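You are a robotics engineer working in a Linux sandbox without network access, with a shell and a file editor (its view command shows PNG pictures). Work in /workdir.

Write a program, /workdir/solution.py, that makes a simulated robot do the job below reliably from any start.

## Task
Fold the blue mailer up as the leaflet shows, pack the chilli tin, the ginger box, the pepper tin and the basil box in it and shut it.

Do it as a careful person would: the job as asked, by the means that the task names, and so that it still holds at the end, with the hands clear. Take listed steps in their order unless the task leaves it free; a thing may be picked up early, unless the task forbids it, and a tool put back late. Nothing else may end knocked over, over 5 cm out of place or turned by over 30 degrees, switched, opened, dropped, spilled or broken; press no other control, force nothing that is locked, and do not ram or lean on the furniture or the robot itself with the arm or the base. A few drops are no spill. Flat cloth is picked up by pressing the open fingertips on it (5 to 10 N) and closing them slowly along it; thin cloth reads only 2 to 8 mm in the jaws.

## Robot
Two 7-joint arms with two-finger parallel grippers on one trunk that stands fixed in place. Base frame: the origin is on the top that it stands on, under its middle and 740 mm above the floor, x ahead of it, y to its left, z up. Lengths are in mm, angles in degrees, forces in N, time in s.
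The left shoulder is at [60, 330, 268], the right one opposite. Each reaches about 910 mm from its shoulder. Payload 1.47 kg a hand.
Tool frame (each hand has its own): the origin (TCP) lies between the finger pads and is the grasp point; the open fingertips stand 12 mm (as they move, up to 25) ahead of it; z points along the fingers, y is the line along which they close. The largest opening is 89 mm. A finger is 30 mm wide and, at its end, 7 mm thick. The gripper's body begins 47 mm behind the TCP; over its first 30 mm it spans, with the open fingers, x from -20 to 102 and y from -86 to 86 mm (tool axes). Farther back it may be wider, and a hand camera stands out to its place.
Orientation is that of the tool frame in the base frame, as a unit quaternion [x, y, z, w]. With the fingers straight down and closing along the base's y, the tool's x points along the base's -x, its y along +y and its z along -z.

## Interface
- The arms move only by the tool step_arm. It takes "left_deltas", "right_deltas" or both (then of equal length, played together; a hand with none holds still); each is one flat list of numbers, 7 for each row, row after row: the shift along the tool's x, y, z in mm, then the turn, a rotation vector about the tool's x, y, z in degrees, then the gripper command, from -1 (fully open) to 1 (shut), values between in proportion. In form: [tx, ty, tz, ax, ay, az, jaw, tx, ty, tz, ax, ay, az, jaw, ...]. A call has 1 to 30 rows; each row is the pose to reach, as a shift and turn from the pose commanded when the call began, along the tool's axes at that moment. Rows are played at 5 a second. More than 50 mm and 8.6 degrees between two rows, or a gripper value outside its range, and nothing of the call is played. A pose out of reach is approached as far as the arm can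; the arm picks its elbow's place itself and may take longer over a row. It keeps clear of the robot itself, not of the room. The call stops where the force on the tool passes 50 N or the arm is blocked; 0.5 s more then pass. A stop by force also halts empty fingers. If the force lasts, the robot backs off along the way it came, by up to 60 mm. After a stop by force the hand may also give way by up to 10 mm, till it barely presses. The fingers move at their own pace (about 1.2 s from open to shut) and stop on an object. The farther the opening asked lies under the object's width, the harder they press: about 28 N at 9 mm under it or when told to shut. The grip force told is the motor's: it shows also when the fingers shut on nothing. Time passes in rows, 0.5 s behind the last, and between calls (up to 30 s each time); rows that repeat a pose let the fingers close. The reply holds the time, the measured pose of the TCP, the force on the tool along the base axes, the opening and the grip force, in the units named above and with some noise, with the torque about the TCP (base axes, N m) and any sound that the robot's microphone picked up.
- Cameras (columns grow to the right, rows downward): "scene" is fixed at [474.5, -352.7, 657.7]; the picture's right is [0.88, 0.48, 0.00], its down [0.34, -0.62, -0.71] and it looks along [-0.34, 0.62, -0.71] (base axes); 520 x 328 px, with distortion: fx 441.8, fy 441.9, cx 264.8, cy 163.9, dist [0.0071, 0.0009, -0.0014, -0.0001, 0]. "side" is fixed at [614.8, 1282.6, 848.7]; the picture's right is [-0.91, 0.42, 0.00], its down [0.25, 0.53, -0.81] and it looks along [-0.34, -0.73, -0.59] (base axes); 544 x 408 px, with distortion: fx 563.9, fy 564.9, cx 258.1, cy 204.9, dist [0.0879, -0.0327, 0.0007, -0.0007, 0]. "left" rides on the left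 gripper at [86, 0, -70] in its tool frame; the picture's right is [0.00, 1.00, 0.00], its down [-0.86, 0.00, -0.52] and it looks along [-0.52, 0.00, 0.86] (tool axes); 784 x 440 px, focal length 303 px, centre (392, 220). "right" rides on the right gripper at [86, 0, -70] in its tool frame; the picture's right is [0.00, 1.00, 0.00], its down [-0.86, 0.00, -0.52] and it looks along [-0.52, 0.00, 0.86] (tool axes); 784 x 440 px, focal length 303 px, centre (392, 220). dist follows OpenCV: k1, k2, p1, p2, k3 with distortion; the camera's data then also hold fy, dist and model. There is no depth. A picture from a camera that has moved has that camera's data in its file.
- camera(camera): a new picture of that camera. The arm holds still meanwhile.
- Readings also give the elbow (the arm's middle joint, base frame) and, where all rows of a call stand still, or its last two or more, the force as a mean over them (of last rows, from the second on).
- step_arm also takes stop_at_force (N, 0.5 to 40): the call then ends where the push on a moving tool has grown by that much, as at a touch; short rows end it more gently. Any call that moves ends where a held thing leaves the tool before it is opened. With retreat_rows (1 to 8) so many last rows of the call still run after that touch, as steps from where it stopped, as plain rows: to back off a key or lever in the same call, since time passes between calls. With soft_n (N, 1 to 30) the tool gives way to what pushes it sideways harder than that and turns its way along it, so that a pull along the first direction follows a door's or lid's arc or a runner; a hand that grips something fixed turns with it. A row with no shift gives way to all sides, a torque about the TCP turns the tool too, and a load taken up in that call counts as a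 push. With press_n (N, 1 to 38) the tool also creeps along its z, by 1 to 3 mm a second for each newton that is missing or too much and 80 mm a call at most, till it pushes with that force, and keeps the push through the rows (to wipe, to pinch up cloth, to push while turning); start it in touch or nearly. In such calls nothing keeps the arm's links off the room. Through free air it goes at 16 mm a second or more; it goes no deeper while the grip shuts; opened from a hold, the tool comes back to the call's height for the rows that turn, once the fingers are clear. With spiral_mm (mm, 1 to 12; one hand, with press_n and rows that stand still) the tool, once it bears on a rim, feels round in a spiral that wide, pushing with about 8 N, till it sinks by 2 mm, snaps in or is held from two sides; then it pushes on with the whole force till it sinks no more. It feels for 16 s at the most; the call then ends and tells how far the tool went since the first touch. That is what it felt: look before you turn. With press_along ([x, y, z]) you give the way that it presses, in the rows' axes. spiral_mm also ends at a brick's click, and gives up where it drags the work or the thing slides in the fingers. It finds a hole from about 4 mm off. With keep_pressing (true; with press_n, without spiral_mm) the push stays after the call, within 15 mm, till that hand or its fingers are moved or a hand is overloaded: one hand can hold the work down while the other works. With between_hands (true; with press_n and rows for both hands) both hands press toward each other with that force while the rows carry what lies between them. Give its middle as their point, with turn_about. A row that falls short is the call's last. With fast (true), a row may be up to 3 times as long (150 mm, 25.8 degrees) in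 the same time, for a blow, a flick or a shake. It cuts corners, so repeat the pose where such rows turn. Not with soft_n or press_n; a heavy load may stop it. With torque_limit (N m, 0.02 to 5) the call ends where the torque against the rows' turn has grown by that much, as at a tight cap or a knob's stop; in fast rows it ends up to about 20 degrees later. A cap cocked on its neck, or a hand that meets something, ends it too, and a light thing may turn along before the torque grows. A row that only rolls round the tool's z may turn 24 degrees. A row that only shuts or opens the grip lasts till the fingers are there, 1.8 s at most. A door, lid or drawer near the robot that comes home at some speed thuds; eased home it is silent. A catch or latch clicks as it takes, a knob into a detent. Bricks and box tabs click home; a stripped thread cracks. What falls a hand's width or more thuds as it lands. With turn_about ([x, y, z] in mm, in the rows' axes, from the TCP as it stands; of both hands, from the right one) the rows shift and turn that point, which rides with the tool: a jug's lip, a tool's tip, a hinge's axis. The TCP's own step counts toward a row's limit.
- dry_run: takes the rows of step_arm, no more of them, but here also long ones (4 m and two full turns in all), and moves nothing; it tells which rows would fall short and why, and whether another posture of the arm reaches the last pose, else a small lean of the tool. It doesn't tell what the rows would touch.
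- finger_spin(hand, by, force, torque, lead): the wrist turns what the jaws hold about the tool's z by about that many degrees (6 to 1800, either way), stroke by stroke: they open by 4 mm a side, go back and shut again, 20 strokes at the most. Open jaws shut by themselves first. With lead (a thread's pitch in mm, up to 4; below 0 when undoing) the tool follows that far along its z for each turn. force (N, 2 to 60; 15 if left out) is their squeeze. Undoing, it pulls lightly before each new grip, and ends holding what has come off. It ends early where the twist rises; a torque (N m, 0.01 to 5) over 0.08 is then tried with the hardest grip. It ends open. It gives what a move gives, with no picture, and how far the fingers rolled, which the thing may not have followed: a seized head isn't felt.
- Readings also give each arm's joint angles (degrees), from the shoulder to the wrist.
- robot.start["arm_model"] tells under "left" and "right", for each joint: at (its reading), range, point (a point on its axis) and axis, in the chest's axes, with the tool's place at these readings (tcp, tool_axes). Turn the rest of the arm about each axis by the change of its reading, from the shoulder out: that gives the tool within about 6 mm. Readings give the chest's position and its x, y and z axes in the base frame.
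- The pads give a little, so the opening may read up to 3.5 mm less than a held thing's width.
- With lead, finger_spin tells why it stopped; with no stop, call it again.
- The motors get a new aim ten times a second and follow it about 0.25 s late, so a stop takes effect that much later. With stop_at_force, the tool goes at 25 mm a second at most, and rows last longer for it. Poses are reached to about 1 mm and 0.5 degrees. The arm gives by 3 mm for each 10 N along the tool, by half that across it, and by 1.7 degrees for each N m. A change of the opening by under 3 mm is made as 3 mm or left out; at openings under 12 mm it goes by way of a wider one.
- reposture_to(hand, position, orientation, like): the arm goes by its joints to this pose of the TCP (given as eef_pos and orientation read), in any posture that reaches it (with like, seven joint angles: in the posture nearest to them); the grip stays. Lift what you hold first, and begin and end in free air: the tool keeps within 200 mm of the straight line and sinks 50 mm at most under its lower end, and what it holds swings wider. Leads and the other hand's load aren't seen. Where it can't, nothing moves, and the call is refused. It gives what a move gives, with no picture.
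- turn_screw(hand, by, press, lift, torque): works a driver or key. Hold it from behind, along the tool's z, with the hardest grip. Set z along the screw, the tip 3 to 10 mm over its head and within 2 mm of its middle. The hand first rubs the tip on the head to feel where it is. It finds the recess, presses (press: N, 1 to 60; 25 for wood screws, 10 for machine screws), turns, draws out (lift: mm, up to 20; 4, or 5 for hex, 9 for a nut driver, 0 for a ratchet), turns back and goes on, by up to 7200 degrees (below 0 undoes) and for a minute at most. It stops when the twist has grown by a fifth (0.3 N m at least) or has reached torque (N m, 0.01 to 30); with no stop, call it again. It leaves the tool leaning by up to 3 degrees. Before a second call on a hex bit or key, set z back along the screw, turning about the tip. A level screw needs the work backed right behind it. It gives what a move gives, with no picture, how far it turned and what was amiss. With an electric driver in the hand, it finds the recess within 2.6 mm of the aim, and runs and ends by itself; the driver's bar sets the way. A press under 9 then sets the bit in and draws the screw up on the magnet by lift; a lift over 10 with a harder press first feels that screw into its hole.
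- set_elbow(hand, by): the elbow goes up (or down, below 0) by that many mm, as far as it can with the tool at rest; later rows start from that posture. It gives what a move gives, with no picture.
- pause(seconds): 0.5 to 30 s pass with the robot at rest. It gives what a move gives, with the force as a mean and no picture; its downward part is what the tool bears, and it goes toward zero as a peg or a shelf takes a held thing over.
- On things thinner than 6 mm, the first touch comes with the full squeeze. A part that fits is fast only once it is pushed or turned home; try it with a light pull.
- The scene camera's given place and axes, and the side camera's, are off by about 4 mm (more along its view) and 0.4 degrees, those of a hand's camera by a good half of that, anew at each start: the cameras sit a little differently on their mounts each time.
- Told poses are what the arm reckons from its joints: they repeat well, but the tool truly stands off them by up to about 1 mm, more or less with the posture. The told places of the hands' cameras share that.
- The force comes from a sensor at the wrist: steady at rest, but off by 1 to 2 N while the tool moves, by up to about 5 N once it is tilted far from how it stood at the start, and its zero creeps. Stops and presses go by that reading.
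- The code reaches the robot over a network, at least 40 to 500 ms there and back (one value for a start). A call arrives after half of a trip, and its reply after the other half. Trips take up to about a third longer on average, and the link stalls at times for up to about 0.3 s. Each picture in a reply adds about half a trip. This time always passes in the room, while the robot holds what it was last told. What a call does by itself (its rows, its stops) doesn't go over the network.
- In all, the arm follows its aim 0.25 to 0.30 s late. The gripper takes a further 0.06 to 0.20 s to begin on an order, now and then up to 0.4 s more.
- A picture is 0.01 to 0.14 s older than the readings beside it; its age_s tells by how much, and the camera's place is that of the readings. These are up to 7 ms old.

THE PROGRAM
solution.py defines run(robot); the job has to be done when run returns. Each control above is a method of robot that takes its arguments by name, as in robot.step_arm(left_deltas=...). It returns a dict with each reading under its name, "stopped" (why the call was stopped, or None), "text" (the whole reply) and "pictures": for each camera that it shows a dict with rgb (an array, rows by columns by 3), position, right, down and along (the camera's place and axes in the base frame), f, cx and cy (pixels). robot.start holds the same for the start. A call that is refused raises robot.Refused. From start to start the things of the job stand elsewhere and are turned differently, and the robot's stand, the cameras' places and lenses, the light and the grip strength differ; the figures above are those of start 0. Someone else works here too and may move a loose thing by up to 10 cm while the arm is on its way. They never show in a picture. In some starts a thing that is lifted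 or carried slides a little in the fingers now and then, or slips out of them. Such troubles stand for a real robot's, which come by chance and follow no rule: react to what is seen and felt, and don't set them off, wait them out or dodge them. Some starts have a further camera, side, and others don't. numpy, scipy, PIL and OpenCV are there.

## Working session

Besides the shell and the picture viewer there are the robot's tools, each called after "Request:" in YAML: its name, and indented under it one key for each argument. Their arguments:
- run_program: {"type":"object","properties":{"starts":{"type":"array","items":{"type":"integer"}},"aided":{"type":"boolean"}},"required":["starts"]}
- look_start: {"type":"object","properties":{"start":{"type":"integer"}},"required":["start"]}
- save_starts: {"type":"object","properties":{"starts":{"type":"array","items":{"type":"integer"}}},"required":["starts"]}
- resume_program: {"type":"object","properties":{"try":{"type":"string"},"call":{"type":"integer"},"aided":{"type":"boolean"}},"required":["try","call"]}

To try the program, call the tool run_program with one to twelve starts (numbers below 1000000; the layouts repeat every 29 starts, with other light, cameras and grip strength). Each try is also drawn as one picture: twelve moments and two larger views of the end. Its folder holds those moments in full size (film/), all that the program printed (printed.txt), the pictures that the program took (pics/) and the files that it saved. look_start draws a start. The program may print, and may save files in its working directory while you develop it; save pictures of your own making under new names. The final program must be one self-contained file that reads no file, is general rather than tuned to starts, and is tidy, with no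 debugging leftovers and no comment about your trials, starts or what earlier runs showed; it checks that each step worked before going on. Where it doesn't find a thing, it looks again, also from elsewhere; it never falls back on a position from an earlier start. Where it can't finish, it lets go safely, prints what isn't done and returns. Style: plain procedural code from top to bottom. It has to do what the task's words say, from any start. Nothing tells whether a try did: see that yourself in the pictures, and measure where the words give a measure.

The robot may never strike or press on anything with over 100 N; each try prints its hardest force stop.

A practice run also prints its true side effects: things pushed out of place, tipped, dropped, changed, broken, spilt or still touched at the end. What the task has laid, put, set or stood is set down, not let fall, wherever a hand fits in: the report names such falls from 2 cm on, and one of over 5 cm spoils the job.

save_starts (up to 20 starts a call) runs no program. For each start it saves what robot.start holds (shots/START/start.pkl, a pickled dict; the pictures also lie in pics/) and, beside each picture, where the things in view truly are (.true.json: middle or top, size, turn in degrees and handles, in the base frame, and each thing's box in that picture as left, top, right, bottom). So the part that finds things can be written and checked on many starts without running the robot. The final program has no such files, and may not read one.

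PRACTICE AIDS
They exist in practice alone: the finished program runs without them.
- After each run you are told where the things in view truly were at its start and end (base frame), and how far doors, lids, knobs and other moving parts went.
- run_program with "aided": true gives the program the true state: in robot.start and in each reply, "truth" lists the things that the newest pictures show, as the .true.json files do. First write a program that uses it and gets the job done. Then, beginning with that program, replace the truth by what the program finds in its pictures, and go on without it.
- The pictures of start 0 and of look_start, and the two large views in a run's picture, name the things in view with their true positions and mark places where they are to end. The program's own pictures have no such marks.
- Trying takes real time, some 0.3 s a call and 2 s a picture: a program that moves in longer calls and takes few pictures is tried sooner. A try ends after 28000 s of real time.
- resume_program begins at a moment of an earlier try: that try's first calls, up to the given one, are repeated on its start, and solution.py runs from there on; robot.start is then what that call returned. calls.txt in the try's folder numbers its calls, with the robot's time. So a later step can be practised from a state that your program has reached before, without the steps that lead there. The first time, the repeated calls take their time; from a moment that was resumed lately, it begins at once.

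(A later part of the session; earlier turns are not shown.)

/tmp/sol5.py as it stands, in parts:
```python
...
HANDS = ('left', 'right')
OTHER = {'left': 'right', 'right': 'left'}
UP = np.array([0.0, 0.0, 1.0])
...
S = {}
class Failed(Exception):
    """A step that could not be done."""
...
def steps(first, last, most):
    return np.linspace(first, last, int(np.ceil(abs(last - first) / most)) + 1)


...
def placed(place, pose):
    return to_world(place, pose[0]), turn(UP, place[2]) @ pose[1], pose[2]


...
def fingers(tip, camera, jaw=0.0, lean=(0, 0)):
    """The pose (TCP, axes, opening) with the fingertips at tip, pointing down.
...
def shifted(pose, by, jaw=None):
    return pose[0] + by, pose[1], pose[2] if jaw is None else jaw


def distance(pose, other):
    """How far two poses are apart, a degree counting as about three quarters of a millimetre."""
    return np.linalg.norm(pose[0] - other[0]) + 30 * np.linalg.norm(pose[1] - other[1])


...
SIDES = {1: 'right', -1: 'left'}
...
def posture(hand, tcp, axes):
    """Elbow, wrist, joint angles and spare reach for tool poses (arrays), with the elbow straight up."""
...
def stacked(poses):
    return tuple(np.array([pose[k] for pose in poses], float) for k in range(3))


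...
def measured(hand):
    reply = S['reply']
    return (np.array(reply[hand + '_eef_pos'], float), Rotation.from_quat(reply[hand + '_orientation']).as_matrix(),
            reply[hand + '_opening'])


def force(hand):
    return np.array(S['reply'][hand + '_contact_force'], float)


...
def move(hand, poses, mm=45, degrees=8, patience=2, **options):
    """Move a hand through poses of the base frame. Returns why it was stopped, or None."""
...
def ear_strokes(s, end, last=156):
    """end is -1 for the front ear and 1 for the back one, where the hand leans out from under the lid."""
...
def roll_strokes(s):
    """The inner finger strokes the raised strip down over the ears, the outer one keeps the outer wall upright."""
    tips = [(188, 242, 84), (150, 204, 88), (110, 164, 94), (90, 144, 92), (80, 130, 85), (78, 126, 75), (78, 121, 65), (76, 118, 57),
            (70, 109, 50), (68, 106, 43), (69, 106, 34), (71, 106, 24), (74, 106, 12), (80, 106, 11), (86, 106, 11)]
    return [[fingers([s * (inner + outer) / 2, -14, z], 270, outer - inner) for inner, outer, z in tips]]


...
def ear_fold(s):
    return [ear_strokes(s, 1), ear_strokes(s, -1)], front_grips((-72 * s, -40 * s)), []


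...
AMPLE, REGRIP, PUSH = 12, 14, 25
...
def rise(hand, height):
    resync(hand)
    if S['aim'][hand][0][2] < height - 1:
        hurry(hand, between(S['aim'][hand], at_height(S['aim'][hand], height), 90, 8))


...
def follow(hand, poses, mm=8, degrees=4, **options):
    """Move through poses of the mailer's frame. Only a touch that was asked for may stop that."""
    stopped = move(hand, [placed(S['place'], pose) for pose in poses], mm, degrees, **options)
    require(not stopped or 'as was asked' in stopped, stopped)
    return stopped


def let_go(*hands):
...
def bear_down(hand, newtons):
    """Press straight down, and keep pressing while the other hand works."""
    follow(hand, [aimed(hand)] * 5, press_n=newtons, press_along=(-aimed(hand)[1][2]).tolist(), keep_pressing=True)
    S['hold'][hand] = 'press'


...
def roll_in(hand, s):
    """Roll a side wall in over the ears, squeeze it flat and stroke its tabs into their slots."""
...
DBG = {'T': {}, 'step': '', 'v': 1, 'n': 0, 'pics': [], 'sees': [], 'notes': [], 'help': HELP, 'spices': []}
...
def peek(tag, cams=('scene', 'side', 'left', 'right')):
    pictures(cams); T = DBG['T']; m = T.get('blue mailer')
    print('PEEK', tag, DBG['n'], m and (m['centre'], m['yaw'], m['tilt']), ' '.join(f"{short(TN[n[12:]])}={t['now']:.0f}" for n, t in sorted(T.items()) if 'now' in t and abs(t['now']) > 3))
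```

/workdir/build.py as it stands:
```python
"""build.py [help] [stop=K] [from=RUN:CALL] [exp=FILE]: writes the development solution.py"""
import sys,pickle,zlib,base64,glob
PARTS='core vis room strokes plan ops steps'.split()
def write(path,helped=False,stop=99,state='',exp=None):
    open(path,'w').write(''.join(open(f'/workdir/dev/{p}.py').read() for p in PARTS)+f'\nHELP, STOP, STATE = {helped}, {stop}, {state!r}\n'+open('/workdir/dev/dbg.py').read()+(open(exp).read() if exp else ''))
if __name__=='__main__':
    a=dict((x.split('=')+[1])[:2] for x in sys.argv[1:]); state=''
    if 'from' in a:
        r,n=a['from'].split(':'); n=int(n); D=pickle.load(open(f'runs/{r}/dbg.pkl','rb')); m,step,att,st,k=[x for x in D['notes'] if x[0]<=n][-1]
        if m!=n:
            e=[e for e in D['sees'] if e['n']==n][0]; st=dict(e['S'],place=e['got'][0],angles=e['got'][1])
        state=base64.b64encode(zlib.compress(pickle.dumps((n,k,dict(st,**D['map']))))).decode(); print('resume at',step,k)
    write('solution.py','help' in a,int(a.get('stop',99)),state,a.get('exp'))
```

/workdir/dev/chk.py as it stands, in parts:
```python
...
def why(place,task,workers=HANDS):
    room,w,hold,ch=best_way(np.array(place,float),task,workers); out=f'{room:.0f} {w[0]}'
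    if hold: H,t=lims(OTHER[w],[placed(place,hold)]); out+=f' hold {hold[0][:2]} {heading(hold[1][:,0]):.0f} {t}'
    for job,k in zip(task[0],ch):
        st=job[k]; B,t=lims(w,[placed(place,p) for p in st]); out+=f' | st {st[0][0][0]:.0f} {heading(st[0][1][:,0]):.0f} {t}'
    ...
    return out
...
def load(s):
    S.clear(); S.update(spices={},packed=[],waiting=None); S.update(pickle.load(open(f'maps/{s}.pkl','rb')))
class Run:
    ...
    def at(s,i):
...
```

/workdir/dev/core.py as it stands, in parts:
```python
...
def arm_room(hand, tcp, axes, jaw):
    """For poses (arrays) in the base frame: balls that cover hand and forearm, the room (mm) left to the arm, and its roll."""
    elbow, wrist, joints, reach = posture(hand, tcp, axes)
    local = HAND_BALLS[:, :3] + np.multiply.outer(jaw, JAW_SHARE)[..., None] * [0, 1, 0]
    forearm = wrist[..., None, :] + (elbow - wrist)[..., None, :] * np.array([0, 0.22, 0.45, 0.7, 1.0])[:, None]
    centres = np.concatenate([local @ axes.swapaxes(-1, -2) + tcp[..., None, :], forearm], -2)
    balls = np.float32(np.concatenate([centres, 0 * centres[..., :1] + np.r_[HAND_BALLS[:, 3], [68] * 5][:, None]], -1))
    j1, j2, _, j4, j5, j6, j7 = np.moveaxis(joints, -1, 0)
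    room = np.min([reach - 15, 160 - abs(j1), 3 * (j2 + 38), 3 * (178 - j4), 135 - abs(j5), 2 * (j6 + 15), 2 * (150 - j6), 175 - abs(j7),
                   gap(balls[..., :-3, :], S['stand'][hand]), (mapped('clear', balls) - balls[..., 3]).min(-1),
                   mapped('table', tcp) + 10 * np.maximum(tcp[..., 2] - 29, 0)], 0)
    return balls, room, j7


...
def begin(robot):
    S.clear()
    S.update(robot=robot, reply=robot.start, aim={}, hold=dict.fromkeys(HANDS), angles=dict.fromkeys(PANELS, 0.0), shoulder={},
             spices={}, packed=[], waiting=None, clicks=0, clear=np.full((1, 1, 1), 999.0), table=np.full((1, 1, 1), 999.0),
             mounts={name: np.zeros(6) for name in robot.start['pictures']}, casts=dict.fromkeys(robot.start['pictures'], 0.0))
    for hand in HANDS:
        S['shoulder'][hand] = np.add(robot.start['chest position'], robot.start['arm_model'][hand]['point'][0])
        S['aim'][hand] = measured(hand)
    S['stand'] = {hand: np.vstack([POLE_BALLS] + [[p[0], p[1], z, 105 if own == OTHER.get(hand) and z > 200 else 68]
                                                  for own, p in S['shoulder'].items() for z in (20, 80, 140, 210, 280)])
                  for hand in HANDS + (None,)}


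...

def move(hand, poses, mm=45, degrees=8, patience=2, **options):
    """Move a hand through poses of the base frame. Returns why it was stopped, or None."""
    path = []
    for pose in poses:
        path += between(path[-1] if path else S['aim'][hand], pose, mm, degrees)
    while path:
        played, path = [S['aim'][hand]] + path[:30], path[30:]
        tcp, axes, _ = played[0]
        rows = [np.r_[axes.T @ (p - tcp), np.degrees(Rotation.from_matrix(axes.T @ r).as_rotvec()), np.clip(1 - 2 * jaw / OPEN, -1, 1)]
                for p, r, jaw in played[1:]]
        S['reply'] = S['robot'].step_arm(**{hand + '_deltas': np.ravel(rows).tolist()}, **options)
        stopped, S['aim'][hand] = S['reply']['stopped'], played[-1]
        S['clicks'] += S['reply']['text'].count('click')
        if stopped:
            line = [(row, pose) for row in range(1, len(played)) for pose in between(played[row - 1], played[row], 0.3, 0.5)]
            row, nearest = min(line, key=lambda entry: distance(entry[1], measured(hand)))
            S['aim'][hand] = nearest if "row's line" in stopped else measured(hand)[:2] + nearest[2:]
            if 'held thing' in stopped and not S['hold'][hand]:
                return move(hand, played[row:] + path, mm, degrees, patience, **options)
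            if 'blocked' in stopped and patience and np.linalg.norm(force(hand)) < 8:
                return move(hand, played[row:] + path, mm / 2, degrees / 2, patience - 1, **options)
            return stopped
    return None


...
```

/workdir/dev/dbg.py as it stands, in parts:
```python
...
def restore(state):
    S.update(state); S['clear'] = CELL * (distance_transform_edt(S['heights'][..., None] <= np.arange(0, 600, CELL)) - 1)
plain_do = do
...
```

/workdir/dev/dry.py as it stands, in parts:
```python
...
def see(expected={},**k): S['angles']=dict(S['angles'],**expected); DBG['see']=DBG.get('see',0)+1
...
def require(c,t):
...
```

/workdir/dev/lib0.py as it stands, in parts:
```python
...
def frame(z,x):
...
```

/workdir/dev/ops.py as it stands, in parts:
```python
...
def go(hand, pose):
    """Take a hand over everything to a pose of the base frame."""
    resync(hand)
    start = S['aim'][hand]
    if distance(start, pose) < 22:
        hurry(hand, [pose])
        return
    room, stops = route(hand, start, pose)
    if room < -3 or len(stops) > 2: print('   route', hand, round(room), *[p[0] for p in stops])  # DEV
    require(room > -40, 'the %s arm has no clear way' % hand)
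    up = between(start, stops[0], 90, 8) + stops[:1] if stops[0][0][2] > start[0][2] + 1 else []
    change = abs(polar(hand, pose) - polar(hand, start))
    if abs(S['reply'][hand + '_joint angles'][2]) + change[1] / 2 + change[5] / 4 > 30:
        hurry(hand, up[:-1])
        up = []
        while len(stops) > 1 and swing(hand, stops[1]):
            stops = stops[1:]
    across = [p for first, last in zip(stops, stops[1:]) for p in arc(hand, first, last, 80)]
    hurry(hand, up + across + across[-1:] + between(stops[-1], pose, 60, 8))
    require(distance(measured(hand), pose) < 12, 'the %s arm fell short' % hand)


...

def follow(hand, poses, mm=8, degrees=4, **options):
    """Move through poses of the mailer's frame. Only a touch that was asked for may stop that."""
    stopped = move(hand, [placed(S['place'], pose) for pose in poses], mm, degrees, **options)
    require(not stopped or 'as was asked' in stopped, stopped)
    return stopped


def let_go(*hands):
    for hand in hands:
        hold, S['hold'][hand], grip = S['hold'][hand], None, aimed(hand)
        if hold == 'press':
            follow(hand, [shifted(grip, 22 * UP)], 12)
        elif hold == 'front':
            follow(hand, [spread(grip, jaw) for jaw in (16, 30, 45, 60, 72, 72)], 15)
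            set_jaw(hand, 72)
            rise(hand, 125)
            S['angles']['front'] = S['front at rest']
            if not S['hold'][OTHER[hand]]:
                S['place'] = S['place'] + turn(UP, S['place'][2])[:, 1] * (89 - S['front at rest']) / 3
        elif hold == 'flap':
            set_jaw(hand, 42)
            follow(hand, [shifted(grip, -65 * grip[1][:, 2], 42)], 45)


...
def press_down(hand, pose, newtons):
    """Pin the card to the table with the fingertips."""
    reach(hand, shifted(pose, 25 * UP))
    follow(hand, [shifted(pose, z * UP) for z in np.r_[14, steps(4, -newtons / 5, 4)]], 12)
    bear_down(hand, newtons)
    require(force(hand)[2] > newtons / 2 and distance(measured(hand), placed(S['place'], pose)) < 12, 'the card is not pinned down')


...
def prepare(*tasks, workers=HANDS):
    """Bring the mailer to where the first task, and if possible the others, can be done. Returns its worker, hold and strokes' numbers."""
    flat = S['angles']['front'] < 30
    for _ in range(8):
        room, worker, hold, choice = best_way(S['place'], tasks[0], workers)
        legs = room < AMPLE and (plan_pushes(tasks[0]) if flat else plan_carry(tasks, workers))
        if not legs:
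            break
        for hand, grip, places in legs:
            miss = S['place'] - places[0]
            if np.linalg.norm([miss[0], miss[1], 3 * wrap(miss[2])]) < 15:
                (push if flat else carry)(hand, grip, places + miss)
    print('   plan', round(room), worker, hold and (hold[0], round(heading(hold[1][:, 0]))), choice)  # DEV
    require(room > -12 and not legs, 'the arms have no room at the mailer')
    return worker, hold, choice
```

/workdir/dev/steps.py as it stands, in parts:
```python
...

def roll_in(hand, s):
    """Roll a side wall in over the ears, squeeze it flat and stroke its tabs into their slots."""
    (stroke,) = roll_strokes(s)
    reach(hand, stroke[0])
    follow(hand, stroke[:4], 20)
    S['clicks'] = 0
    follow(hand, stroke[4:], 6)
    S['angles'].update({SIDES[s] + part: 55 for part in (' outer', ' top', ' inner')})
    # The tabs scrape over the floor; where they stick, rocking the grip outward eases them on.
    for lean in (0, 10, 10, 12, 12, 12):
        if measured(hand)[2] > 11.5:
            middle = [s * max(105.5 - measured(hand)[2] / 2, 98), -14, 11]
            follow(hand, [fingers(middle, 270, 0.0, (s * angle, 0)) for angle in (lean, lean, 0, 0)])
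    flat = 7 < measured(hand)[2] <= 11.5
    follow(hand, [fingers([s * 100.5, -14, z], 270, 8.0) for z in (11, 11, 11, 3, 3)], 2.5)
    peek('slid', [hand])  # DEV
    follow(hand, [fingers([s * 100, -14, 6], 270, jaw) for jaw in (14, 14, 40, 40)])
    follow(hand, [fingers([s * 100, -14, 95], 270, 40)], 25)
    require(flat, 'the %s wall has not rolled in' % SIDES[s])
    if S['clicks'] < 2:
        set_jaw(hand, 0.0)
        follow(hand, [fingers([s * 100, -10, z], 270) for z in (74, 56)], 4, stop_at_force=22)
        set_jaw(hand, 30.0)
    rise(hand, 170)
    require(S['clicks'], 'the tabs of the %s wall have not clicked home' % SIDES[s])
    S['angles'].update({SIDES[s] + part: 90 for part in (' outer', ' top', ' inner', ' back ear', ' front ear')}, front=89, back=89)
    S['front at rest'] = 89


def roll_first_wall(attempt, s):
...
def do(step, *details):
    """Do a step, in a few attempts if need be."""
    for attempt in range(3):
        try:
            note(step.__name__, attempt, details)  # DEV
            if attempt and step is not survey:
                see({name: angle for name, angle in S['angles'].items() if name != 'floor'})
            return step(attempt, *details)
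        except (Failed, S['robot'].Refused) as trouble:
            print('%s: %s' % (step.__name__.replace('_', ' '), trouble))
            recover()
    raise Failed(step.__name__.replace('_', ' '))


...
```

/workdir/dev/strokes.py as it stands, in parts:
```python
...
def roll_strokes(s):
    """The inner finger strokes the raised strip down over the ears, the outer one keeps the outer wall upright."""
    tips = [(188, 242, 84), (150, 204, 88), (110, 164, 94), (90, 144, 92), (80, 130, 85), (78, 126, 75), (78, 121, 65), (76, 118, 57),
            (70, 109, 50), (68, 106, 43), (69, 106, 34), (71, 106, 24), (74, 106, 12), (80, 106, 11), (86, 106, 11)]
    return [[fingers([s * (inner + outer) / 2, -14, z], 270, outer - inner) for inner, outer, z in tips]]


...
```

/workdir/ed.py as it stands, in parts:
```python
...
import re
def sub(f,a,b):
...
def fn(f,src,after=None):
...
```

```bash
cd /workdir && grep " r " runs/048_start5/moves.txt | awk '{n=substr($1,2)+0; if(n>=160&&n<=241) print}' | sed -E 's/ F .* op / op /; s/ +/ /g' | cut -c1-170; cat dev/plan.py dev/room.py
```

```text
 #163 t=263 r prepare>carry>pinch_front>reach>travel>go tip [ 50.6 183.7 269.2] op 0.0 g22 [ 31 -2 8 109 0 73 60]
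 #164 t=265 r prepare>carry>pinch_front>reach>travel>go>swing tip [-71.7 -78. 269.6] op 0.0 g22 [70 10 2 93 0 76 4]
 #165 t=266 r prepare>carry>pinch_front>reach>travel>go tip [-71.5 -77.3 80.6] op 48.0 [ 68 19 4 112 -2 47 5]
 #170 t=268 r prepare>carry>pinch_front>reach>travel>go tip [-72. -77.2 79.9] op 48.0 [ 68 19 4 112 -2 47 5]
 #171 t=270 r prepare>carry>pinch_front tip [-72.2 -77.3 29.8] op 48.0 [ 71 25 1 114 -1 40 4]
 #172 t=273 r prepare>carry>pinch_front tip [-72.1 -61.7 30.8] op 2.8 g25 [ 69 24 1 114 -1 40 2]
 #173 t=274 r prepare>carry>pinch_front>squeeze tip [-72.1 -61.7 30.8] op 2.8 g25 [ 69 24 1 114 -1 40 2]
 #174 t=275 r prepare>carry>pinch_front tip [-72.5 -61.8 30.8] op 2.8 g25 [ 69 24 1 114 -1 40 2]
 #179 t=282 r prepare>carry tip [-68.3 72.2 30.7] op 2.8 g25 [ 83 30 -29 110 20 44 124]
 #180 t=283 r prepare>carry tip [-72.4 59.6 30.6] op 2.8 g25 [ 86 31 -30 110 21 45 134]
 #185 t=286 r pinch_front>let_go tip [-70.2 -88.6 28.5] op 72.5 [ 82 34 -29 106 22 45 131]
 #186 t=287 r pinch_front>let_go>rise tip [-69.9 -88.3 107.2] op 72.5 [ 86 26 -34 104 18 54 134]
 #202 t=301 r fold_over>reach>travel>go>swing tip [-201.3 -231. 106.3] op 72.5 [ 36 22 0 104 0 52 146]
 #203 t=303 r fold_over>reach>travel>go>swing tip [-246.5 0. 63.8] op 72.5 [ 71 -13 -21 163 70 14 94]
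 #204 t=305 r fold_over>reach>travel>go>swing tip [-190.3 109.1 63.8] op 72.5 [123 -18 -51 172 30 -11 130]
 #205 t=306 r fold_over>reach>travel>go tip [-186.9 109. 20.8] op 16.0 [161 -20 -93 172 20 -22 133]
 #206 t=307 r fold_over>reach>set_jaw tip [-187.1 108.9 21.9] op 0.0 g23 [161 -20 -93 172 20 -22 133]
 #207 t=312 r fold_over tip [-105.4 13.4 23.3] op 0.0 g23 [ 175 -44 -113 122 -38 46 175]
 #209 t=319 r fold_over tip [-214.7 89.1 8.6] op 0.0 g23 [ 173 -28 -113 177 13 -42 127]
 #210 t=321 r rise tip [-214.7 89.1 103.6] op 0.0 g23 [ 83 -32 -16 180 23 -2 133]
 #218 t=326 r rise tip [-215.1 86. 148.5] op 0.0 g23 [ 69 -44 -1 177 25 14 135]
 #220 t=330 r watch>go>swing tip [-308. -92.7 195.5] op 0.0 g23 [ 36 -16 0 135 0 61 105]
 #221 t=331 r watch>go tip [-307.8 -92.2 195.4] op 0.0 g22 [ 36 -16 0 135 0 60 105]
 #240 t=353 r fold_over>reach>travel>go>swing tip [-187.6 109.4 58.7] op 0.0 g22 [122 -18 -50 172 28 -10 131]
 #241 t=354 r fold_over>reach>travel>go tip [-188. 109. 22.2] op 0.0 g22 [161 -20 -93 172 19 -22 133]


# ---------------------------------------------------------------- where to work
# A task is (jobs, holds, rising): each job is a list of strokes that would do it, holds are the poses in which the other hand
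# could hold the mailer meanwhile, and rising names the panels that need free air over them.

SPACING = np.array([20.0, 20.0, 10.0])
AMPLE, REGRIP, PUSH = 12, 14, 25
BLANK_MIDDLE = np.array([0.0, 72.0, 0.0])
FLOOR_CORNERS = np.array([[u, v, 0.0] for u in (-100, 100) for v in (-60, 60)])


def poses_at(places, poses):
    tcp, axes, jaw = stacked(poses)
    return points_at(places, tcp), Rotation.from_rotvec(np.radians(places[:, 2:]) * UP).as_matrix()[:, None] @ axes, jaw


def from_feet(points):
    """How far points lie from the stand's pole and the arms' bases. Flat card slides under these."""
    return np.min([np.hypot(points[..., 0] - foot[0], points[..., 1] - foot[1]) for foot in (POLE_BALLS[0], *S['shoulder'].values())], 0) - 70


def task_ways(places, task, worker):
    """For each place: the room that the best way of doing a task leaves, and the numbers of its hold and its strokes."""
    (jobs, holds, rising), count = task, len(places)
    samples = [stroke[k] for job in jobs for stroke in job for k in np.linspace(0, len(stroke) - 1, 6).round().astype(int)]
    balls, room, roll = arm_room(worker, *poses_at(places, samples))
    room = room.reshape(count, -1, 6).min(2) - 200 * (abs(np.diff(roll.reshape(count, -1, 6))).max(2) > 180)
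    panels = points_at(places, mailer_points(S['angles'], ['floor'] + rising))
    rooms = [room[:, :, None], mapped('table', points_at(places, FLOOR_CORNERS)).min(1)[:, None, None] + 12,
             np.minimum(from_feet(panels), mapped('clear', panels)).min(1)[:, None, None] + 12]
    if holds:
        held, held_room, _ = arm_room(OTHER[worker], *poses_at(places, holds))
        apart, hopeful = np.zeros(room.shape + (len(holds),)), np.minimum(room.max(1), held_room.max(1)) > -20
        apart[hopeful] = gap(balls[hopeful, :, None], held[hopeful, None]).reshape(-1, room.shape[1], 6, len(holds)).min(2)
        rooms += [apart, held_room[:, None]]
    cost = sum(np.exp(-np.clip(part, -300, 300) / 8) for part in rooms)
    costs = np.split(cost, np.cumsum([len(job) for job in jobs])[:-1], 1)
    change = [0.2 * (distance(aimed(OTHER[worker]), pose) > 16) for pose in holds] or 0
    hold = (np.mean([part.min(1) for part in costs], 0) + change).argmin(1)
    costs = [part[np.arange(count), :, hold] for part in costs]
    return -8 * np.log(np.max([part.min(1) for part in costs], 0)), hold, np.array([part.argmin(1) for part in costs]).T


def best_way(place, task, workers):
    """The best way of doing a task at a place: its room, its worker, its hold and the numbers of its strokes."""
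    ways = {worker: [part[0] for part in task_ways(place[None], task, worker)] for worker in workers}
    worker = max(workers, key=lambda hand: ways[hand][0] + 30 * bool(S['hold'][OTHER[hand]] and ways[hand][0] > AMPLE))
    return ways[worker][0], worker, task[1][ways[worker][1]] if task[1] else None, ways[worker][2]


def shortfall(places, task, workers):
    """For each place, what the lack of room for a task counts, in steps of the mailer's way."""
    room = np.max([task_ways(places, task, worker)[0] for worker in workers], 0)
    return np.interp(room, [-300, -12, 0, AMPLE, AMPLE + 10], [3000, 500, 150, 12, 0])


def crowding(places):
    """For each place: what the mailer's nearness to other things counts, and how many of its points meet one or tip it off the table."""
    frames = world_frames((0, 0, 0), S['angles'])
    outline = carried(frames, EDGE_PANEL, EDGE_POINT)[EDGE_CUT][::4]
    points = points_at(places, outline)
    feet = from_feet(points)
    clear = np.minimum(mapped('clear', points), np.where(outline[:, 2] > 8, feet, 999))
    depth = mapped('table', points_at(places, np.array([outline.mean(0), [0, 0, 0]]))).min(1)
    toll = np.maximum(25 - clear.min(1), 0) / 10 + np.maximum(-feet.min(1), 0) / 100
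    return toll, np.sum(clear < 0, 1) + np.maximum(50 - depth, 0)


def pushes():
    """For each way of pushing the flat blank by its edge: the grips for it, and the places, in the blank's frame, that it goes through."""
    contacts = [((u, -124), 90) for u in (-130, -80, -40, 40, 80, 130)] + [((u, 300.5), 270) for u in (-50, 0, 50)]
    for s in SIDES:
        contacts += [((s * u, v), 90 + 90 * s) for u, v in ((156.5, -88), (234, -35), (234, 35), (156.5, 84), (145.5, 197), (87, 266))]
        contacts += [((s * 212, end * 56.6), 180 + 90 * end) for end in SIDES]
    for (u, v), way in contacts:
        inward = turn(UP, way)[:, 0]
        rate = np.cross([u, v, 0] - BLANK_MIDDLE, inward)[2] / 145
        path, spot = [], BLANK_MIDDLE
        for yaw in np.degrees(5 * rate / 145 / np.hypot(1, rate)) * np.arange(23):
            path.append(spot - turn(UP, yaw) @ BLANK_MIDDLE + yaw * UP)
            spot = spot + turn(UP, yaw) @ inward * 5 / np.hypot(1, rate)
        for end in (8, 15, 23):
            yield [touching([u, v, 1], inward, camera) for camera in (0, 90, 180, 270)], np.array(path[:end])


def plan_pushes(task):
    """The fewest pushes, each a hand, a grip and some places, that bring the flat blank to a place with room for a task."""
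    places, plans, seen, best = S['place'][None], [[]], set(), (np.inf, [])
    for depth in range(12):
        tolls, clashes = crowding(places)
        totals = PUSH * depth + 4 * tolls + np.hstack([shortfall(places[k:k + 32], task, HANDS) for k in range(0, len(places), 32)])
        if totals.min() < best[0]:
            best = totals.min(), plans[totals.argmin()]
        longer = []
        for grips, path in pushes() if best[0] > PUSH * (depth + 1.5) else ():
            paths = points_at(places, path) + places[:, None] * UP
            cells = [tuple(cell) for cell in np.round(paths[:, -1] / SPACING) % [999, 999, 36]]
            ks = np.flatnonzero([cell not in seen for cell in cells])
            if len(ks):
                rooms = np.min([np.hstack([arm_room(hand, *poses_at(paths[ks, end], grips))[1] for hand in HANDS]) for end in (0, -1)], 0)
                free = np.maximum(crowding(paths[ks, -1])[1], crowding(paths[ks, len(path) // 2])[1]) <= clashes[ks]
                for k, room in zip(ks[free], rooms[free]):
                    if room.max() > 4 + 4 * bool(depth) and cells[k] not in seen:
                        seen.add(cells[k])
                        longer.append(plans[k] + [(HANDS[room.argmax() // 4], grips[room.argmax() % 4], paths[k])])
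        print('   pushes', depth, len(places), round(totals.min()), places[totals.argmin()], round(time.process_time()))  # DEV
        if not longer:
            break
        places, plans = np.array([plan[-1][2][-1] for plan in longer]), longer
    return best[1]


def cheapest_ways(cells, tolls, able, held):
    """For each cell that can be reached from (0, 0, 0), cheapest first: the cost, the cell before it and the grips (bits) for the last leg."""
    number = {cell: k for k, cell in enumerate(map(tuple, cells.tolist()))}
    moves = [(*step.tolist(), np.linalg.norm(step * [1, 1, 1.2])) for step in np.argwhere(np.ones((3, 3, 3))) - 1 if step.any()]
    cells, heap, found = list(number), [(0, number[0, 0, 0], None, held)], {}
    while heap:
        cost, k, before, grips = heapq.heappop(heap)
        if k not in found:
            found[k], (x, y, yaw) = (cost, before, grips), cells[k]
            for dx, dy, dyaw, length in moves:
                n = number.get((x + dx, y + dy, (yaw + dyaw) % 36))
                usable = n is not None and n not in found and able[k] & able[n]
                if usable:
                    heapq.heappush(heap, (cost + length * (1 + tolls[n]) + REGRIP * (not usable & grips), n, k, usable & grips or usable))
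    return found


def plan_carry(tasks, workers):
    """The first leg, a hand, a grip on the front wall and some places, of the mailer's way to a better place for some tasks."""
    cells, grips = np.argwhere(np.ones((61, 91, 36))) - [30, 45, 0], front_grips()
    places = S['place'] + cells * SPACING
    cells = cells[(abs(places[:, 0] - 380) < 320) & (abs(places[:, 1]) < 520) & (mapped('table', places * [1, 1, 0]) > 10) | ~cells.any(1)]
    tolls, clashes = np.hstack([crowding(S['place'] + part * SPACING) for part in np.array_split(cells, 40)])
    free = clashes <= clashes[~cells.any(1)]
    cells, tolls = cells[free], (tolls + 3 * clashes)[free]
    places, holders = S['place'] + cells * SPACING, [(hand, grip) for hand in HANDS for grip in grips]
    rooms = np.vstack([np.hstack([arm_room(hand, *poses_at(places[k:k + 64], grips))[1] for hand in HANDS]) for k in range(0, len(places), 64)])
    held = sum(1 << k for k, (hand, grip) in enumerate(holders) if holding(hand, 'front', grip))
    able = [sum(1 << int(k) for k in np.flatnonzero(row > 10 * cell.any())) for row, cell in zip(rooms, cells)]
    found = cheapest_ways(cells, tolls, able, held)
    order, best = list(found), (np.inf, None)
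    for first in range(0, len(order), 16):
        ks = np.array(order[first:first + 16])
        totals = [found[k][0] + 3 * (k != order[0]) for k in ks] + 4 * tolls[ks]
        for n, task in enumerate(tasks):
            ks, totals = ks[totals < best[0]], totals[totals < best[0]]
            if len(ks):
                totals += np.minimum(shortfall(places[ks], task, HANDS if n else workers), 2 * REGRIP if n else np.inf)
        best = min([best, *zip(totals, ks)])
    way = [best[1]]
    while way[0] != order[0]:
        way.insert(0, found[way[0]][1])
    print('   way', len(cells), len(order), round(best[0]), round(found[best[1]][0]), len(way), places[way[-1]], round(time.process_time()))  # DEV
    if len(way) == 1:
        return []
    end = 1
    while end + 1 < len(way) and found[way[end]][2] & found[way[end + 1]][2]:
        end += 1
    _, worker, hold, choice = best_way(places[way[-1]], tasks[0], workers)
    next_grips = {worker: tasks[0][0][0][choice[0]][0], OTHER[worker]: hold or grips[0]}
    k = max((k for k in range(len(holders)) if found[way[end]][2] >> k & 1),
            key=lambda k: min(rooms[way[:end + 1], k].min(), 60) + 60 * (distance(holders[k][1], next_grips[holders[k][0]]) < 1))
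    return [(*holders[k], places[way[:end + 1]])]




# ---------------------------------------------------------------- the table and what stands on it

CELL, CORNER = 10.0, np.array([-400.0, -1000.0, 0.0])
CELLS = np.dstack(np.mgrid[0:140, 0:200, 0:1][..., 0]) * CELL + CORNER
LEVELS = np.arange(0, 400, CELL)


def smoothness(view):
    """How far a picture looks like smooth wood (1) or rough floor (-1)."""
    light = np.log(view['rgb'].sum(-1))
    grain = np.sqrt(cv2.blur((cv2.GaussianBlur(light, (0, 0), 1) - cv2.GaussianBlur(light, (0, 0), 3)) ** 2, (9, 9)).clip(0))
    return np.clip((0.021 - grain) / 0.006, -1, 1)


def set_casts(views):
    """Take each camera's colour cast from the table round the mailer."""
    near = np.linalg.norm(CELLS - to_world(S['place'], [0, 90, 0]), axis=-1) < 450
    for name in S['casts']:
        tones = np.hstack([sample(cv2.blur(view['tone'], (5, 5)), project(view, CELLS))[
            near & (sample(smoothness(view), project(view, CELLS)) > 0) & ~behind_robot(view, CELLS)] for view in views if view['name'] == name])
        if np.sum(tones < WARM) > 200:
            S['casts'][name] = np.clip(np.percentile(tones[tones < WARM], 25) - WOOD, -0.2, 0.2)


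def table_depth(wood):
    """How far each cell lies inside the rectangle that holds most wood and least floor."""
    best = -np.inf, None
    for yaw in range(90):
        along = (CELLS @ turn(UP, yaw))[..., :2] / CELL
        bins, low, high = np.round(along).astype(int) + 150, np.array([0, 0]), np.array([299, 299])
        for k in (0, 1, 0, 1):
            within = (bins[..., 1 - k] >= low[1 - k]) & (bins[..., 1 - k] <= high[1 - k])
            sums = np.cumsum(np.bincount(bins[..., k][within], wood[within] - 0.02, 300))
            high[k] = np.argmax(sums - np.minimum.accumulate(sums))
            low[k] = np.argmin(sums[:high[k] + 1])
        if sums[high[1]] - sums[low[1]] > best[0]:
            best = sums[high[1]] - sums[low[1]], CELL * np.minimum(along + 149.5 - low, high - 149.5 - along).min(-1)
    return best[1]


def map_room(views):
    """Map the table top, and the distance to whatever hides table and floor in all the hands' pictures."""
    free, wood = np.zeros(LEVELS.shape + CELLS.shape[:2], bool), np.zeros(CELLS.shape[:2])
    for view in views:
        rgb = cv2.blur(view['rgb'], (3, 3))
        tone, green = np.log(rgb[..., 2] / rgb[..., 0]), np.log(rgb[..., 1] / rgb[..., 0])
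        bare = np.float32((tone - S['casts'][view['name']] < WOOD + 0.16) & (abs(green - 0.42 * tone) < 0.13))
        bare = cv2.morphologyEx(bare, cv2.MORPH_OPEN, np.ones((9, 9)))
        free |= [sample(bare, project(view, CELLS + z * UP)) > 0.5 for z in LEVELS]
        smooth = sample(cv2.erode(bare, np.ones((7, 7))) * smoothness(view), project(view, CELLS))
        wood += np.nan_to_num(smooth) * (500 / np.linalg.norm(CELLS - view['eye'], axis=-1)) ** 2
    flat = np.clip(np.round(to_mailer(S['place'], CELLS)).astype(int) + 320, 0, 639)
    blank = cv2.dilate(np.uint8(PANEL_AT[flat[..., 1], flat[..., 0]] >= 0), np.ones((3, 3))) > 0
    S['table'] = table_depth(np.where(blank, 1, np.clip(wood, -1, 1)))[..., None]
    heights = CELL * np.cumprod(~free & ~blank, 0).sum(0)
    for foot in (S['shoulder']['left'], S['shoulder']['right'], POLE_BALLS[0]):
        heights[np.linalg.norm(CELLS[..., :2] - foot[:2], axis=-1) < 100] = 0
    heights = cv2.morphologyEx(cv2.morphologyEx(heights, cv2.MORPH_CLOSE, np.ones((5, 5))), cv2.MORPH_OPEN, np.ones((5, 5)))
    S['clear'] = CELL * (distance_transform_edt(heights[..., None] <= np.arange(0, 600, CELL)) - 1)
    S['wood'], S['heights'] = wood, heights  # DEV


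def mapped(name, points):
    """At points of the base frame: the distance to the nearest thing ('clear') or to the table's edge ('table')."""
    cells = np.clip(np.round((points[..., :3] - CORNER) / CELL).astype(int), 0, np.array(S[name].shape) - 1)
    return S[name][cells[..., 0], cells[..., 1], cells[..., 2]]
```

```bash
cd /workdir && export OMP_NUM_THREADS=1 OPENBLAS_NUM_THREADS=1 && cat runs/04[28]_start*/moves.txt runs/036*/moves.txt | sed -E 's/.*\[([ 0-9-]*)\]$/\1/' | awk 'NF==7{print}' > /tmp/j.txt; python - <<'E'
import numpy as np
J=np.loadtxt('/tmp/j.txt')
for lo,hi in ((0,120),(120,140),(140,150),(150,156),(156,160),(160,164),(164,168),(168,172),(172,190)):
    k=(J[:,3]>=lo)&(J[:,3]<hi); print(lo,hi,k.sum(),np.percentile(abs(J[k,2]),[50,90,100]) if k.any() else '')
exec(open('dev/chk.py').read())
R=Run('048_start5'); e,V,P,A=R.at(19)
st=[placed(S['place'],p) for p in ear_strokes(-1,1)[0]]
el,wr,j,reach=posture('right',*stacked(st)[:2]); 
for k in (0,1,2,6,10,14,20): print(j[k],wr[k]-S['shoulder']['right'])
print(why(S['place'],ear_fold(-1)))
R=Run('048_start0')
for i,e in enumerate(R.D['sees']):
    if any('back ear' in n for n in e['expected']) and len(e['expected'])<3:
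        R.at(i); s=-1 if 'left' in list(e['expected'])[0] else 1; h=[h for h in HANDS if not S['hold'][h]][0]
        st=[placed(S['place'],p) for p in ear_strokes(s,1)[0]]; el,wr,j,reach=posture(h,*stacked(st)[:2]); print(h,j[0],wr[0]-S['shoulder'][h])
E
```

```text
0 120 277 [ 2. 16. 47.]
120 140 585 [  2.  10. 113.]
140 150 404 [ 3.  14.7 31. ]
150 156 186 [  3.  12. 105.]
156 160 143 [ 2. 13. 21.]
160 164 167 [ 3.  13.4 33. ]
164 168 187 [ 3. 13. 32.]
168 172 58 [ 4. 17. 93.]
172 190 21 [ 20. 109. 114.]
[ 77.5  -0.9   0.  170.3  45.8  -8.9 122.1] [ 40.5 182.4 -28.6]
[ 76.3   4.2   0.  164.3  43.1  -8.6 123.8] [ 51.7 211.9 -31.6]
[ 71.4   4.7   0.  162.3  45.4  -4.8 117.6] [ 73.  217.1 -28.4]
[ 66.2   5.4   0.  159.4  47.4   1.1 112. ] [ 98.6 223.9 -23.2]
[ 61.    8.    0.  153.4  48.4  10.1 108.4] [133.6 240.9 -17. ]
[ 57.7  14.6   0.  135.4  21.   27.8 133.8] [194.  306.8  12.6]
[ 59.1  25.7   0.  114.7  15.8  49.9 142.2] [232.6 388.2  27.2]
11 r hold [ 72.  -61.5] 0  | st -200 180 j6=12 gap 41 [21, 8, 8] | st -150 -90  gap 34 [21, 7, 8]
right [ 32.7  -9.5   0.  169.7  43.   27.1  70.8] [161.9 104.    1.8]
left [-31.  -14.2   0.  168.9  22.   49.9  34.6] [167.7 100.6  20.6]
```

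```bash
cd /workdir && export OMP_NUM_THREADS=1 OPENBLAS_NUM_THREADS=1 && cp -r dev dev_bak4 && python - <<'E'
from ed import *
sub('core','3 * (178 - j4), 135 - abs(j5), 2 * (j6 + 15)','3 * (174 - j4), 135 - abs(j5), 2 * (j6 + 8)')
sub('core',"waiting=None, clicks=0,","waiting=None, clicks=0, ample=AMPLE,")
sub('core','degrees=8, patience=2, **options','degrees=8, patience=8, **options')
sub('core',"""            if 'held thing' in stopped and not S['hold'][hand]:
                return move(hand, played[row:] + path, mm, degrees, patience, **options)
            if 'blocked' in stopped and patience and np.linalg.norm(force(hand)) < 8:
                return move(hand, played[row:] + path, mm / 2, degrees / 2, patience - 1, **options)
""","""            if 'held thing' in stopped and patience > 0 and not S['hold'][hand]:
                return move(hand, played[row:] + path, mm, degrees, patience - 1, **options)
            if 'blocked' in stopped and patience > 0 and np.linalg.norm(force(hand)) < 8:
                return move(hand, played[row:] + path, mm / 2, degrees / 2, patience - 4, **options)
""")
sub('plan',"[-300, -12, 0, AMPLE, AMPLE + 10]","[-300, -12, 0, S['ample'], S['ample'] + 10]")
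sub('plan',"ways[hand][0] > AMPLE))","ways[hand][0] > S['ample']))")
sub('ops',"legs = room < AMPLE and","legs = room < S['ample'] and")
sub('ops',"""    require(distance(measured(hand), pose) < 12, 'the %s arm fell short' % hand)
""","""    check_arrival(hand, 12)
""")
fn('ops','''def lag(hand):
    return distance(measured(hand), S['aim'][hand])


def check_arrival(hand, slack):
    """Where an arm has not followed its aim, the next attempt is to be made with more room."""
    if lag(hand) > slack or abs(S['reply'][hand + '_joint angles'][2]) > 75:
        S['ample'] += 8
        raise Failed('the %s arm fell short' % hand)''','swing')
fn('ops','''def follow(hand, poses, mm=8, degrees=4, **options):
    """Move through poses of the mailer's frame. Only a touch that was asked for may stop that."""
    slack = 10 + lag(hand) + np.linalg.norm(force(hand)) + 30 * ('press_n' in options)
    stopped = move(hand, [placed(S['place'], pose) for pose in poses], mm, degrees, **options)
    require(not stopped or 'as was asked' in stopped, stopped)
    check_arrival(hand, slack + np.linalg.norm(force(hand)))
    return stopped''')
sub('ops',"follow(hand, [shifted(grip, 22 * UP)], 12)","follow(hand, [shifted(grip, (16 + 0.6 * force(hand)[2]) * UP)], 12)")
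sub('ops',"steps(4, -newtons / 5, 4)","steps(4, -newtons / 3, 4)")
sub('strokes',"""    tips = [(188, 242, 84), (150, 204, 88), (110, 164, 94), (90, 144, 92), (80, 130, 85), (78, 126, 75), (78, 121, 65), (76, 118, 57),
            (70, 109, 50), (68, 106, 43), (69, 106, 34), (71, 106, 24), (74, 106, 12), (80, 106, 11), (86, 106, 11)]
""","""    tips = [(188, 242, 84), (150, 204, 88), (110, 164, 94), (90, 144, 92), (78, 128, 85), (73, 122, 76), (71, 118, 66), (68, 112, 57),
            (66, 107, 48), (69, 106, 38), (72, 106, 28), (74, 106, 14), (80, 106, 14), (86, 106, 14), (92, 106, 14), (99, 99, 14)]
""")
fn('steps','''def roll_in(hand, s):
    """Roll a side wall in over the ears, squeeze it flat and press its tabs into their slots."""
    (stroke,) = roll_strokes(s)
    reach(hand, stroke[0])
    follow(hand, stroke[:4], 20)
    follow(hand, stroke[4:7], 6)
    if S['hold'][OTHER[hand]] == 'press':
        bear_down(OTHER[hand], 5)
    S['clicks'] = 0
    S['angles'].update({SIDES[s] + part: 55 for part in (' outer', ' top', ' inner')})
    follow(hand, stroke[7:] + stroke[-1:] * 2, 6)
    # The tabs scrape over the floor; where they stick, rocking the grip outward eases them on.
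    for lean in (0, 10, 10, 12, 12, 12):
        if measured(hand)[2] > 11.5:
            middle = [s * max(105.5 - measured(hand)[2] / 2, 98), -14, 14]
            follow(hand, [fingers(middle, 270, 0.0, (s * angle, 0)) for angle in (lean, lean, 0, 0)])
    flat = 7 < measured(hand)[2] <= 11.5
    peek('flat', [hand])  # DEV
    for z in (5, 1, -2, -5, -8):
        if flat and S['clicks'] < 2 and force(hand)[2] < 38:
            follow(hand, [fingers([s * 100, -14, z], 270)], 2)
    peek('slid', [hand])  # DEV
    follow(hand, [fingers([s * 100, -14, 8], 270, jaw) for jaw in (0, 14, 14, 40, 40)], 4)
    follow(hand, [fingers([s * 100, -14, 95], 270, 40)], 25)
    rise(hand, 170)
    require(flat, 'the %s wall has not rolled in' % SIDES[s])
    require(S['clicks'], 'the tabs of the %s wall have not clicked home' % SIDES[s])
    S['angles'].update({SIDES[s] + part: 90 for part in (' outer', ' top', ' inner', ' back ear', ' front ear')}, front=89, back=89)
    S['front at rest'] = 89''')
sub('steps','''    """Do a step, in a few attempts if need be."""
''','''    """Do a step, in a few attempts if need be."""
    S['ample'] = AMPLE
''')
sub('dbg',"    S.update(state); S['clear']","    S['ample'] = AMPLE; S.update(state); S['clear']")
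sub('chk',"S.update(spices={},packed=[],waiting=None)","S.update(spices={},packed=[],waiting=None,ample=AMPLE)")
E
cat > dev/x1.py <<'E'
plain_main = main
def main():
    hand = [h for h in HANDS if not S['hold'][h]][0]; s = S['first side']
    roll_in(hand, s)
    let_go(*HANDS)
    see({'front': 89, 'back': 89})
    DBG['skip'] = 9
    plain_main()
E
cat dev/dry.py dq.sh; (timeout 560 python dev/dry.py 0 11 21 > /tmp/d1.txt 2>&1 &) ; python build.py help from=048_start0:371 exp=dev/x1.py
```

```text
"""The whole job on a kinematic stand-in, with a saved map."""
exec(open('dev/chk.py').read())
from mock import Mock
def fake_survey(attempt):
    for h in HANDS: rise(h,335); swing(h,lookouts(h,0)[-1])
fake_survey.__name__='survey'; survey=fake_survey
def see(expected={},**k): S['angles']=dict(S['angles'],**expected); DBG['see']=DBG.get('see',0)+1
def pictures(names): return []
def require(c,t):
    if not c and any(w in str(t) for w in ('room','way','reach')): raise Failed(t)
def find_spice(v,name,spots,top): t=T[name]; return np.array([*t['centre'][:2],t['yaw'],26]),1
def audit_spice(*a): pass
plain_go=go
def go(hand,pose):
    r=route(hand,S['aim'][hand],pose)[0] if distance(S['aim'][hand],pose)>22 else 0
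    if r<-12:
        f=f'/tmp/bad_{s}_{DBG["n"]}'; print('   BADROUTE',f,round(r)); pickle.dump((dict(small(),**{k:S[k] for k in ('heights','table','reply')}),hand,pose),open(f+'.pkl','wb'))
        cv2.imwrite(f+'.png',np.hstack([plan_view([S['place']],dict(S['aim'],**{hand:p})) for p in (S['aim'][hand],pose)]))
    plain_go(hand,pose)
for s in sys.argv[1:]:
    if '_' in s:
        D=pickle.load(open(f'runs/{s}/dbg.pkl','rb')); s=int(s.split('start')[1])%29; st=dict(D['map'],place=D['notes'][1][3]['place'])
    else: s=int(s); st={k:v for k,v in pickle.load(open(f'maps/{s}.pkl','rb')).items() if k in('place','table','heights')}
    print('########',s); T=tr.truth(s); DBG['f']=open('/tmp/moves.txt','w'); DBG['see']=DBG['n']=0; DBG['k']=-1
    begin(Spy(Mock(s))); restore(st); S['spices']={n:find_spice(0,n,0,0)[0] for n in SPICES}
    try: main()
    except Failed as e: print('FAILED',e)
    print('end',DBG['n'],DBG['see'],round(S['reply']['time_s']))
cat "$@" | grep -E "^####|BADROUTE|ahead|hemmed|FAILED|^end|^[a-z ]+:|Trace|Error|File|plan -|plan [0-9] " | cut -c1-150
resume at roll_first_wall 8
```

Request:
resume_program:
  try: "048_start0"
  call: 371
  aided: true

```text
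start 0: the program ran to its end; ended at 563 s after 16 calls; force stops 0; side effects: parcel right front ear is still touched; parcel right back ear is still touched; parcel right dust is still touched; picture: runs/057_start0/film.png
truly, at the start (base frame, mm): blue mailer middle [214.0, 170.0, 2.0], turned 56.0 degrees; chilli tin middle [342.0, 600.0, 15.0], turned 97.0 degrees; blue mailer inside top [211.0, 172.0, 3.0], turned 56.0 degrees; ginger box middle [262.0, 590.0, 15.0], turned 97.0 degrees; pepper tin middle [183.0, 580.0, 15.0], turned 97.0 degrees; basil box middle [103.0, 570.0, 15.0], turned 97.0 degrees; green napkin middle [203.0, 836.0, 18.0], its own corners [[233.0, 820.0, 1.0], [243.0, 941.0, 10.0], [107.0, 831.0, 51.0], [133.0, 759.0, 1.0]], 30% lying open; blue checked towel middle [-76.0, 843.0, 16.0], its own corners [[58.0, 832.0, 1.0], [13.0, 906.0, 5.0], [-216.0, 831.0, 3.0], [-114.0, 706.0, 1.0]], 30% lying open; white parts tray middle [223.0, 585.0, 6.0], turned 97.0 degrees; blue mailer front wall middle [291.0, 119.0, 2.0], turned to 0.0 degrees (shut 90.0, open 0.0); blue mailer right front ear middle [361.0, 226.0, 2.0], turned to -0.0 degrees (shut 90.0, open 0.0); blue mailer left front ear middle [220.0, 13.0, 2.0], turned to -0.0 degrees (shut 90.0, open 0.0); blue mailer right outer wall middle [289.0, 283.0, 2.0], turned to 0.0 degrees (shut 90.0, open 0.0); blue mailer right wall top middle [308.0, 312.0, 2.0], turned to 0.0 degrees (shut 90.0, open 0.0); blue mailer left outer wall middle [139.0, 58.0, 2.0], turned to 0.0 degrees (shut 90.0, open 0.0); blue mailer right inner wall middle [327.0, 340.0, 2.0], turned to 0.0 degrees (shut 90.0, open 0.0)
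truly, at the end (base frame, mm): blue mailer middle [320.0, 129.0, 2.0], turned 78.0 degrees; chilli tin middle [342.0, 600.0, 15.0], turned 97.0 degrees; blue mailer inside top [316.0, 129.0, 3.0], turned 78.0 degrees; ginger box middle [262.0, 590.0, 15.0], turned 97.0 degrees; pepper tin middle [183.0, 580.0, 15.0], turned 97.0 degrees; basil box middle [103.0, 570.0, 15.0], turned 97.0 degrees; blue mailer right back ear middle [308.0, 241.0, 31.0], turned to 73.7 degrees (shut 90.0, open 0.0); blue mailer right front ear middle [375.0, 225.0, 31.0], turned to 77.9 degrees (shut 90.0, open 0.0); blue mailer right outer wall middle [348.0, 261.0, 2.0], turned to 0.8 degrees (shut 90.0, open 0.0); blue mailer right lid wing middle [283.0, 254.0, 125.0], turned to -0.1 degrees (shut 90.0, open 0.0); blue mailer left lid wing middle [236.0, 28.0, 126.0], turned to -1.4 degrees (shut 90.0, open 0.0); blue mailer right wall top middle [355.0, 295.0, 2.0], turned to -0.2 degrees (shut 90.0, open 0.0); blue mailer left inner wall middle [297.0, 16.0, 71.0], turned to 65.0 degrees (shut 90.0, open 0.0); blue mailer right inner wall middle [362.0, 329.0, 3.0], turned to 0.2 degrees (shut 90.0, open 0.0); blue mailer left wall top middle [292.0, -11.0, 54.0], turned to 38.1 degrees (shut 90.0, open 0.0); blue mailer back wall middle [261.0, 141.0, 33.0], turned to 90.7 degrees (shut 90.0, open 0.0)
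truly, parts that move: blue mailer front wall turns from 90 (shut) to 0 (open) degrees: 0 at the start, 0 to 92.2 on the way, 92.2 at the end; blue mailer right front ear turns from 90 (shut) to 0 (open) degrees: -0 at the start, -0 to 86.5 on the way, 77.9 at the end; blue mailer left front ear turns from 90 (shut) to 0 (open) degrees: -0 at the start, -0 to 89.6 on the way, 88.3 at the end; blue mailer right outer wall turns from 90 (shut) to 0 (open) degrees: 0 at the start, 0 to 1.1 on the way, 0.8 at the end; blue mailer right wall top turns from 90 (shut) to 0 (open) degrees: 0 at the start, -0.2 to 0 on the way, -0.2 at the end; blue mailer left outer wall turns from 90 (shut) to 0 (open) degrees: 0 at the start, 0 to 90 on the way, 51.1 at the end; blue mailer right inner wall turns from 90 (shut) to 0 (open) degrees: 0 at the start, 0 to 0.2 on the way, 0.2 at the end; blue mailer right back ear turns from 90 (shut) to 0 (open) degrees: 82.3 at the start, 73.7 to 82.3 on the way, 73.7 at the end
```

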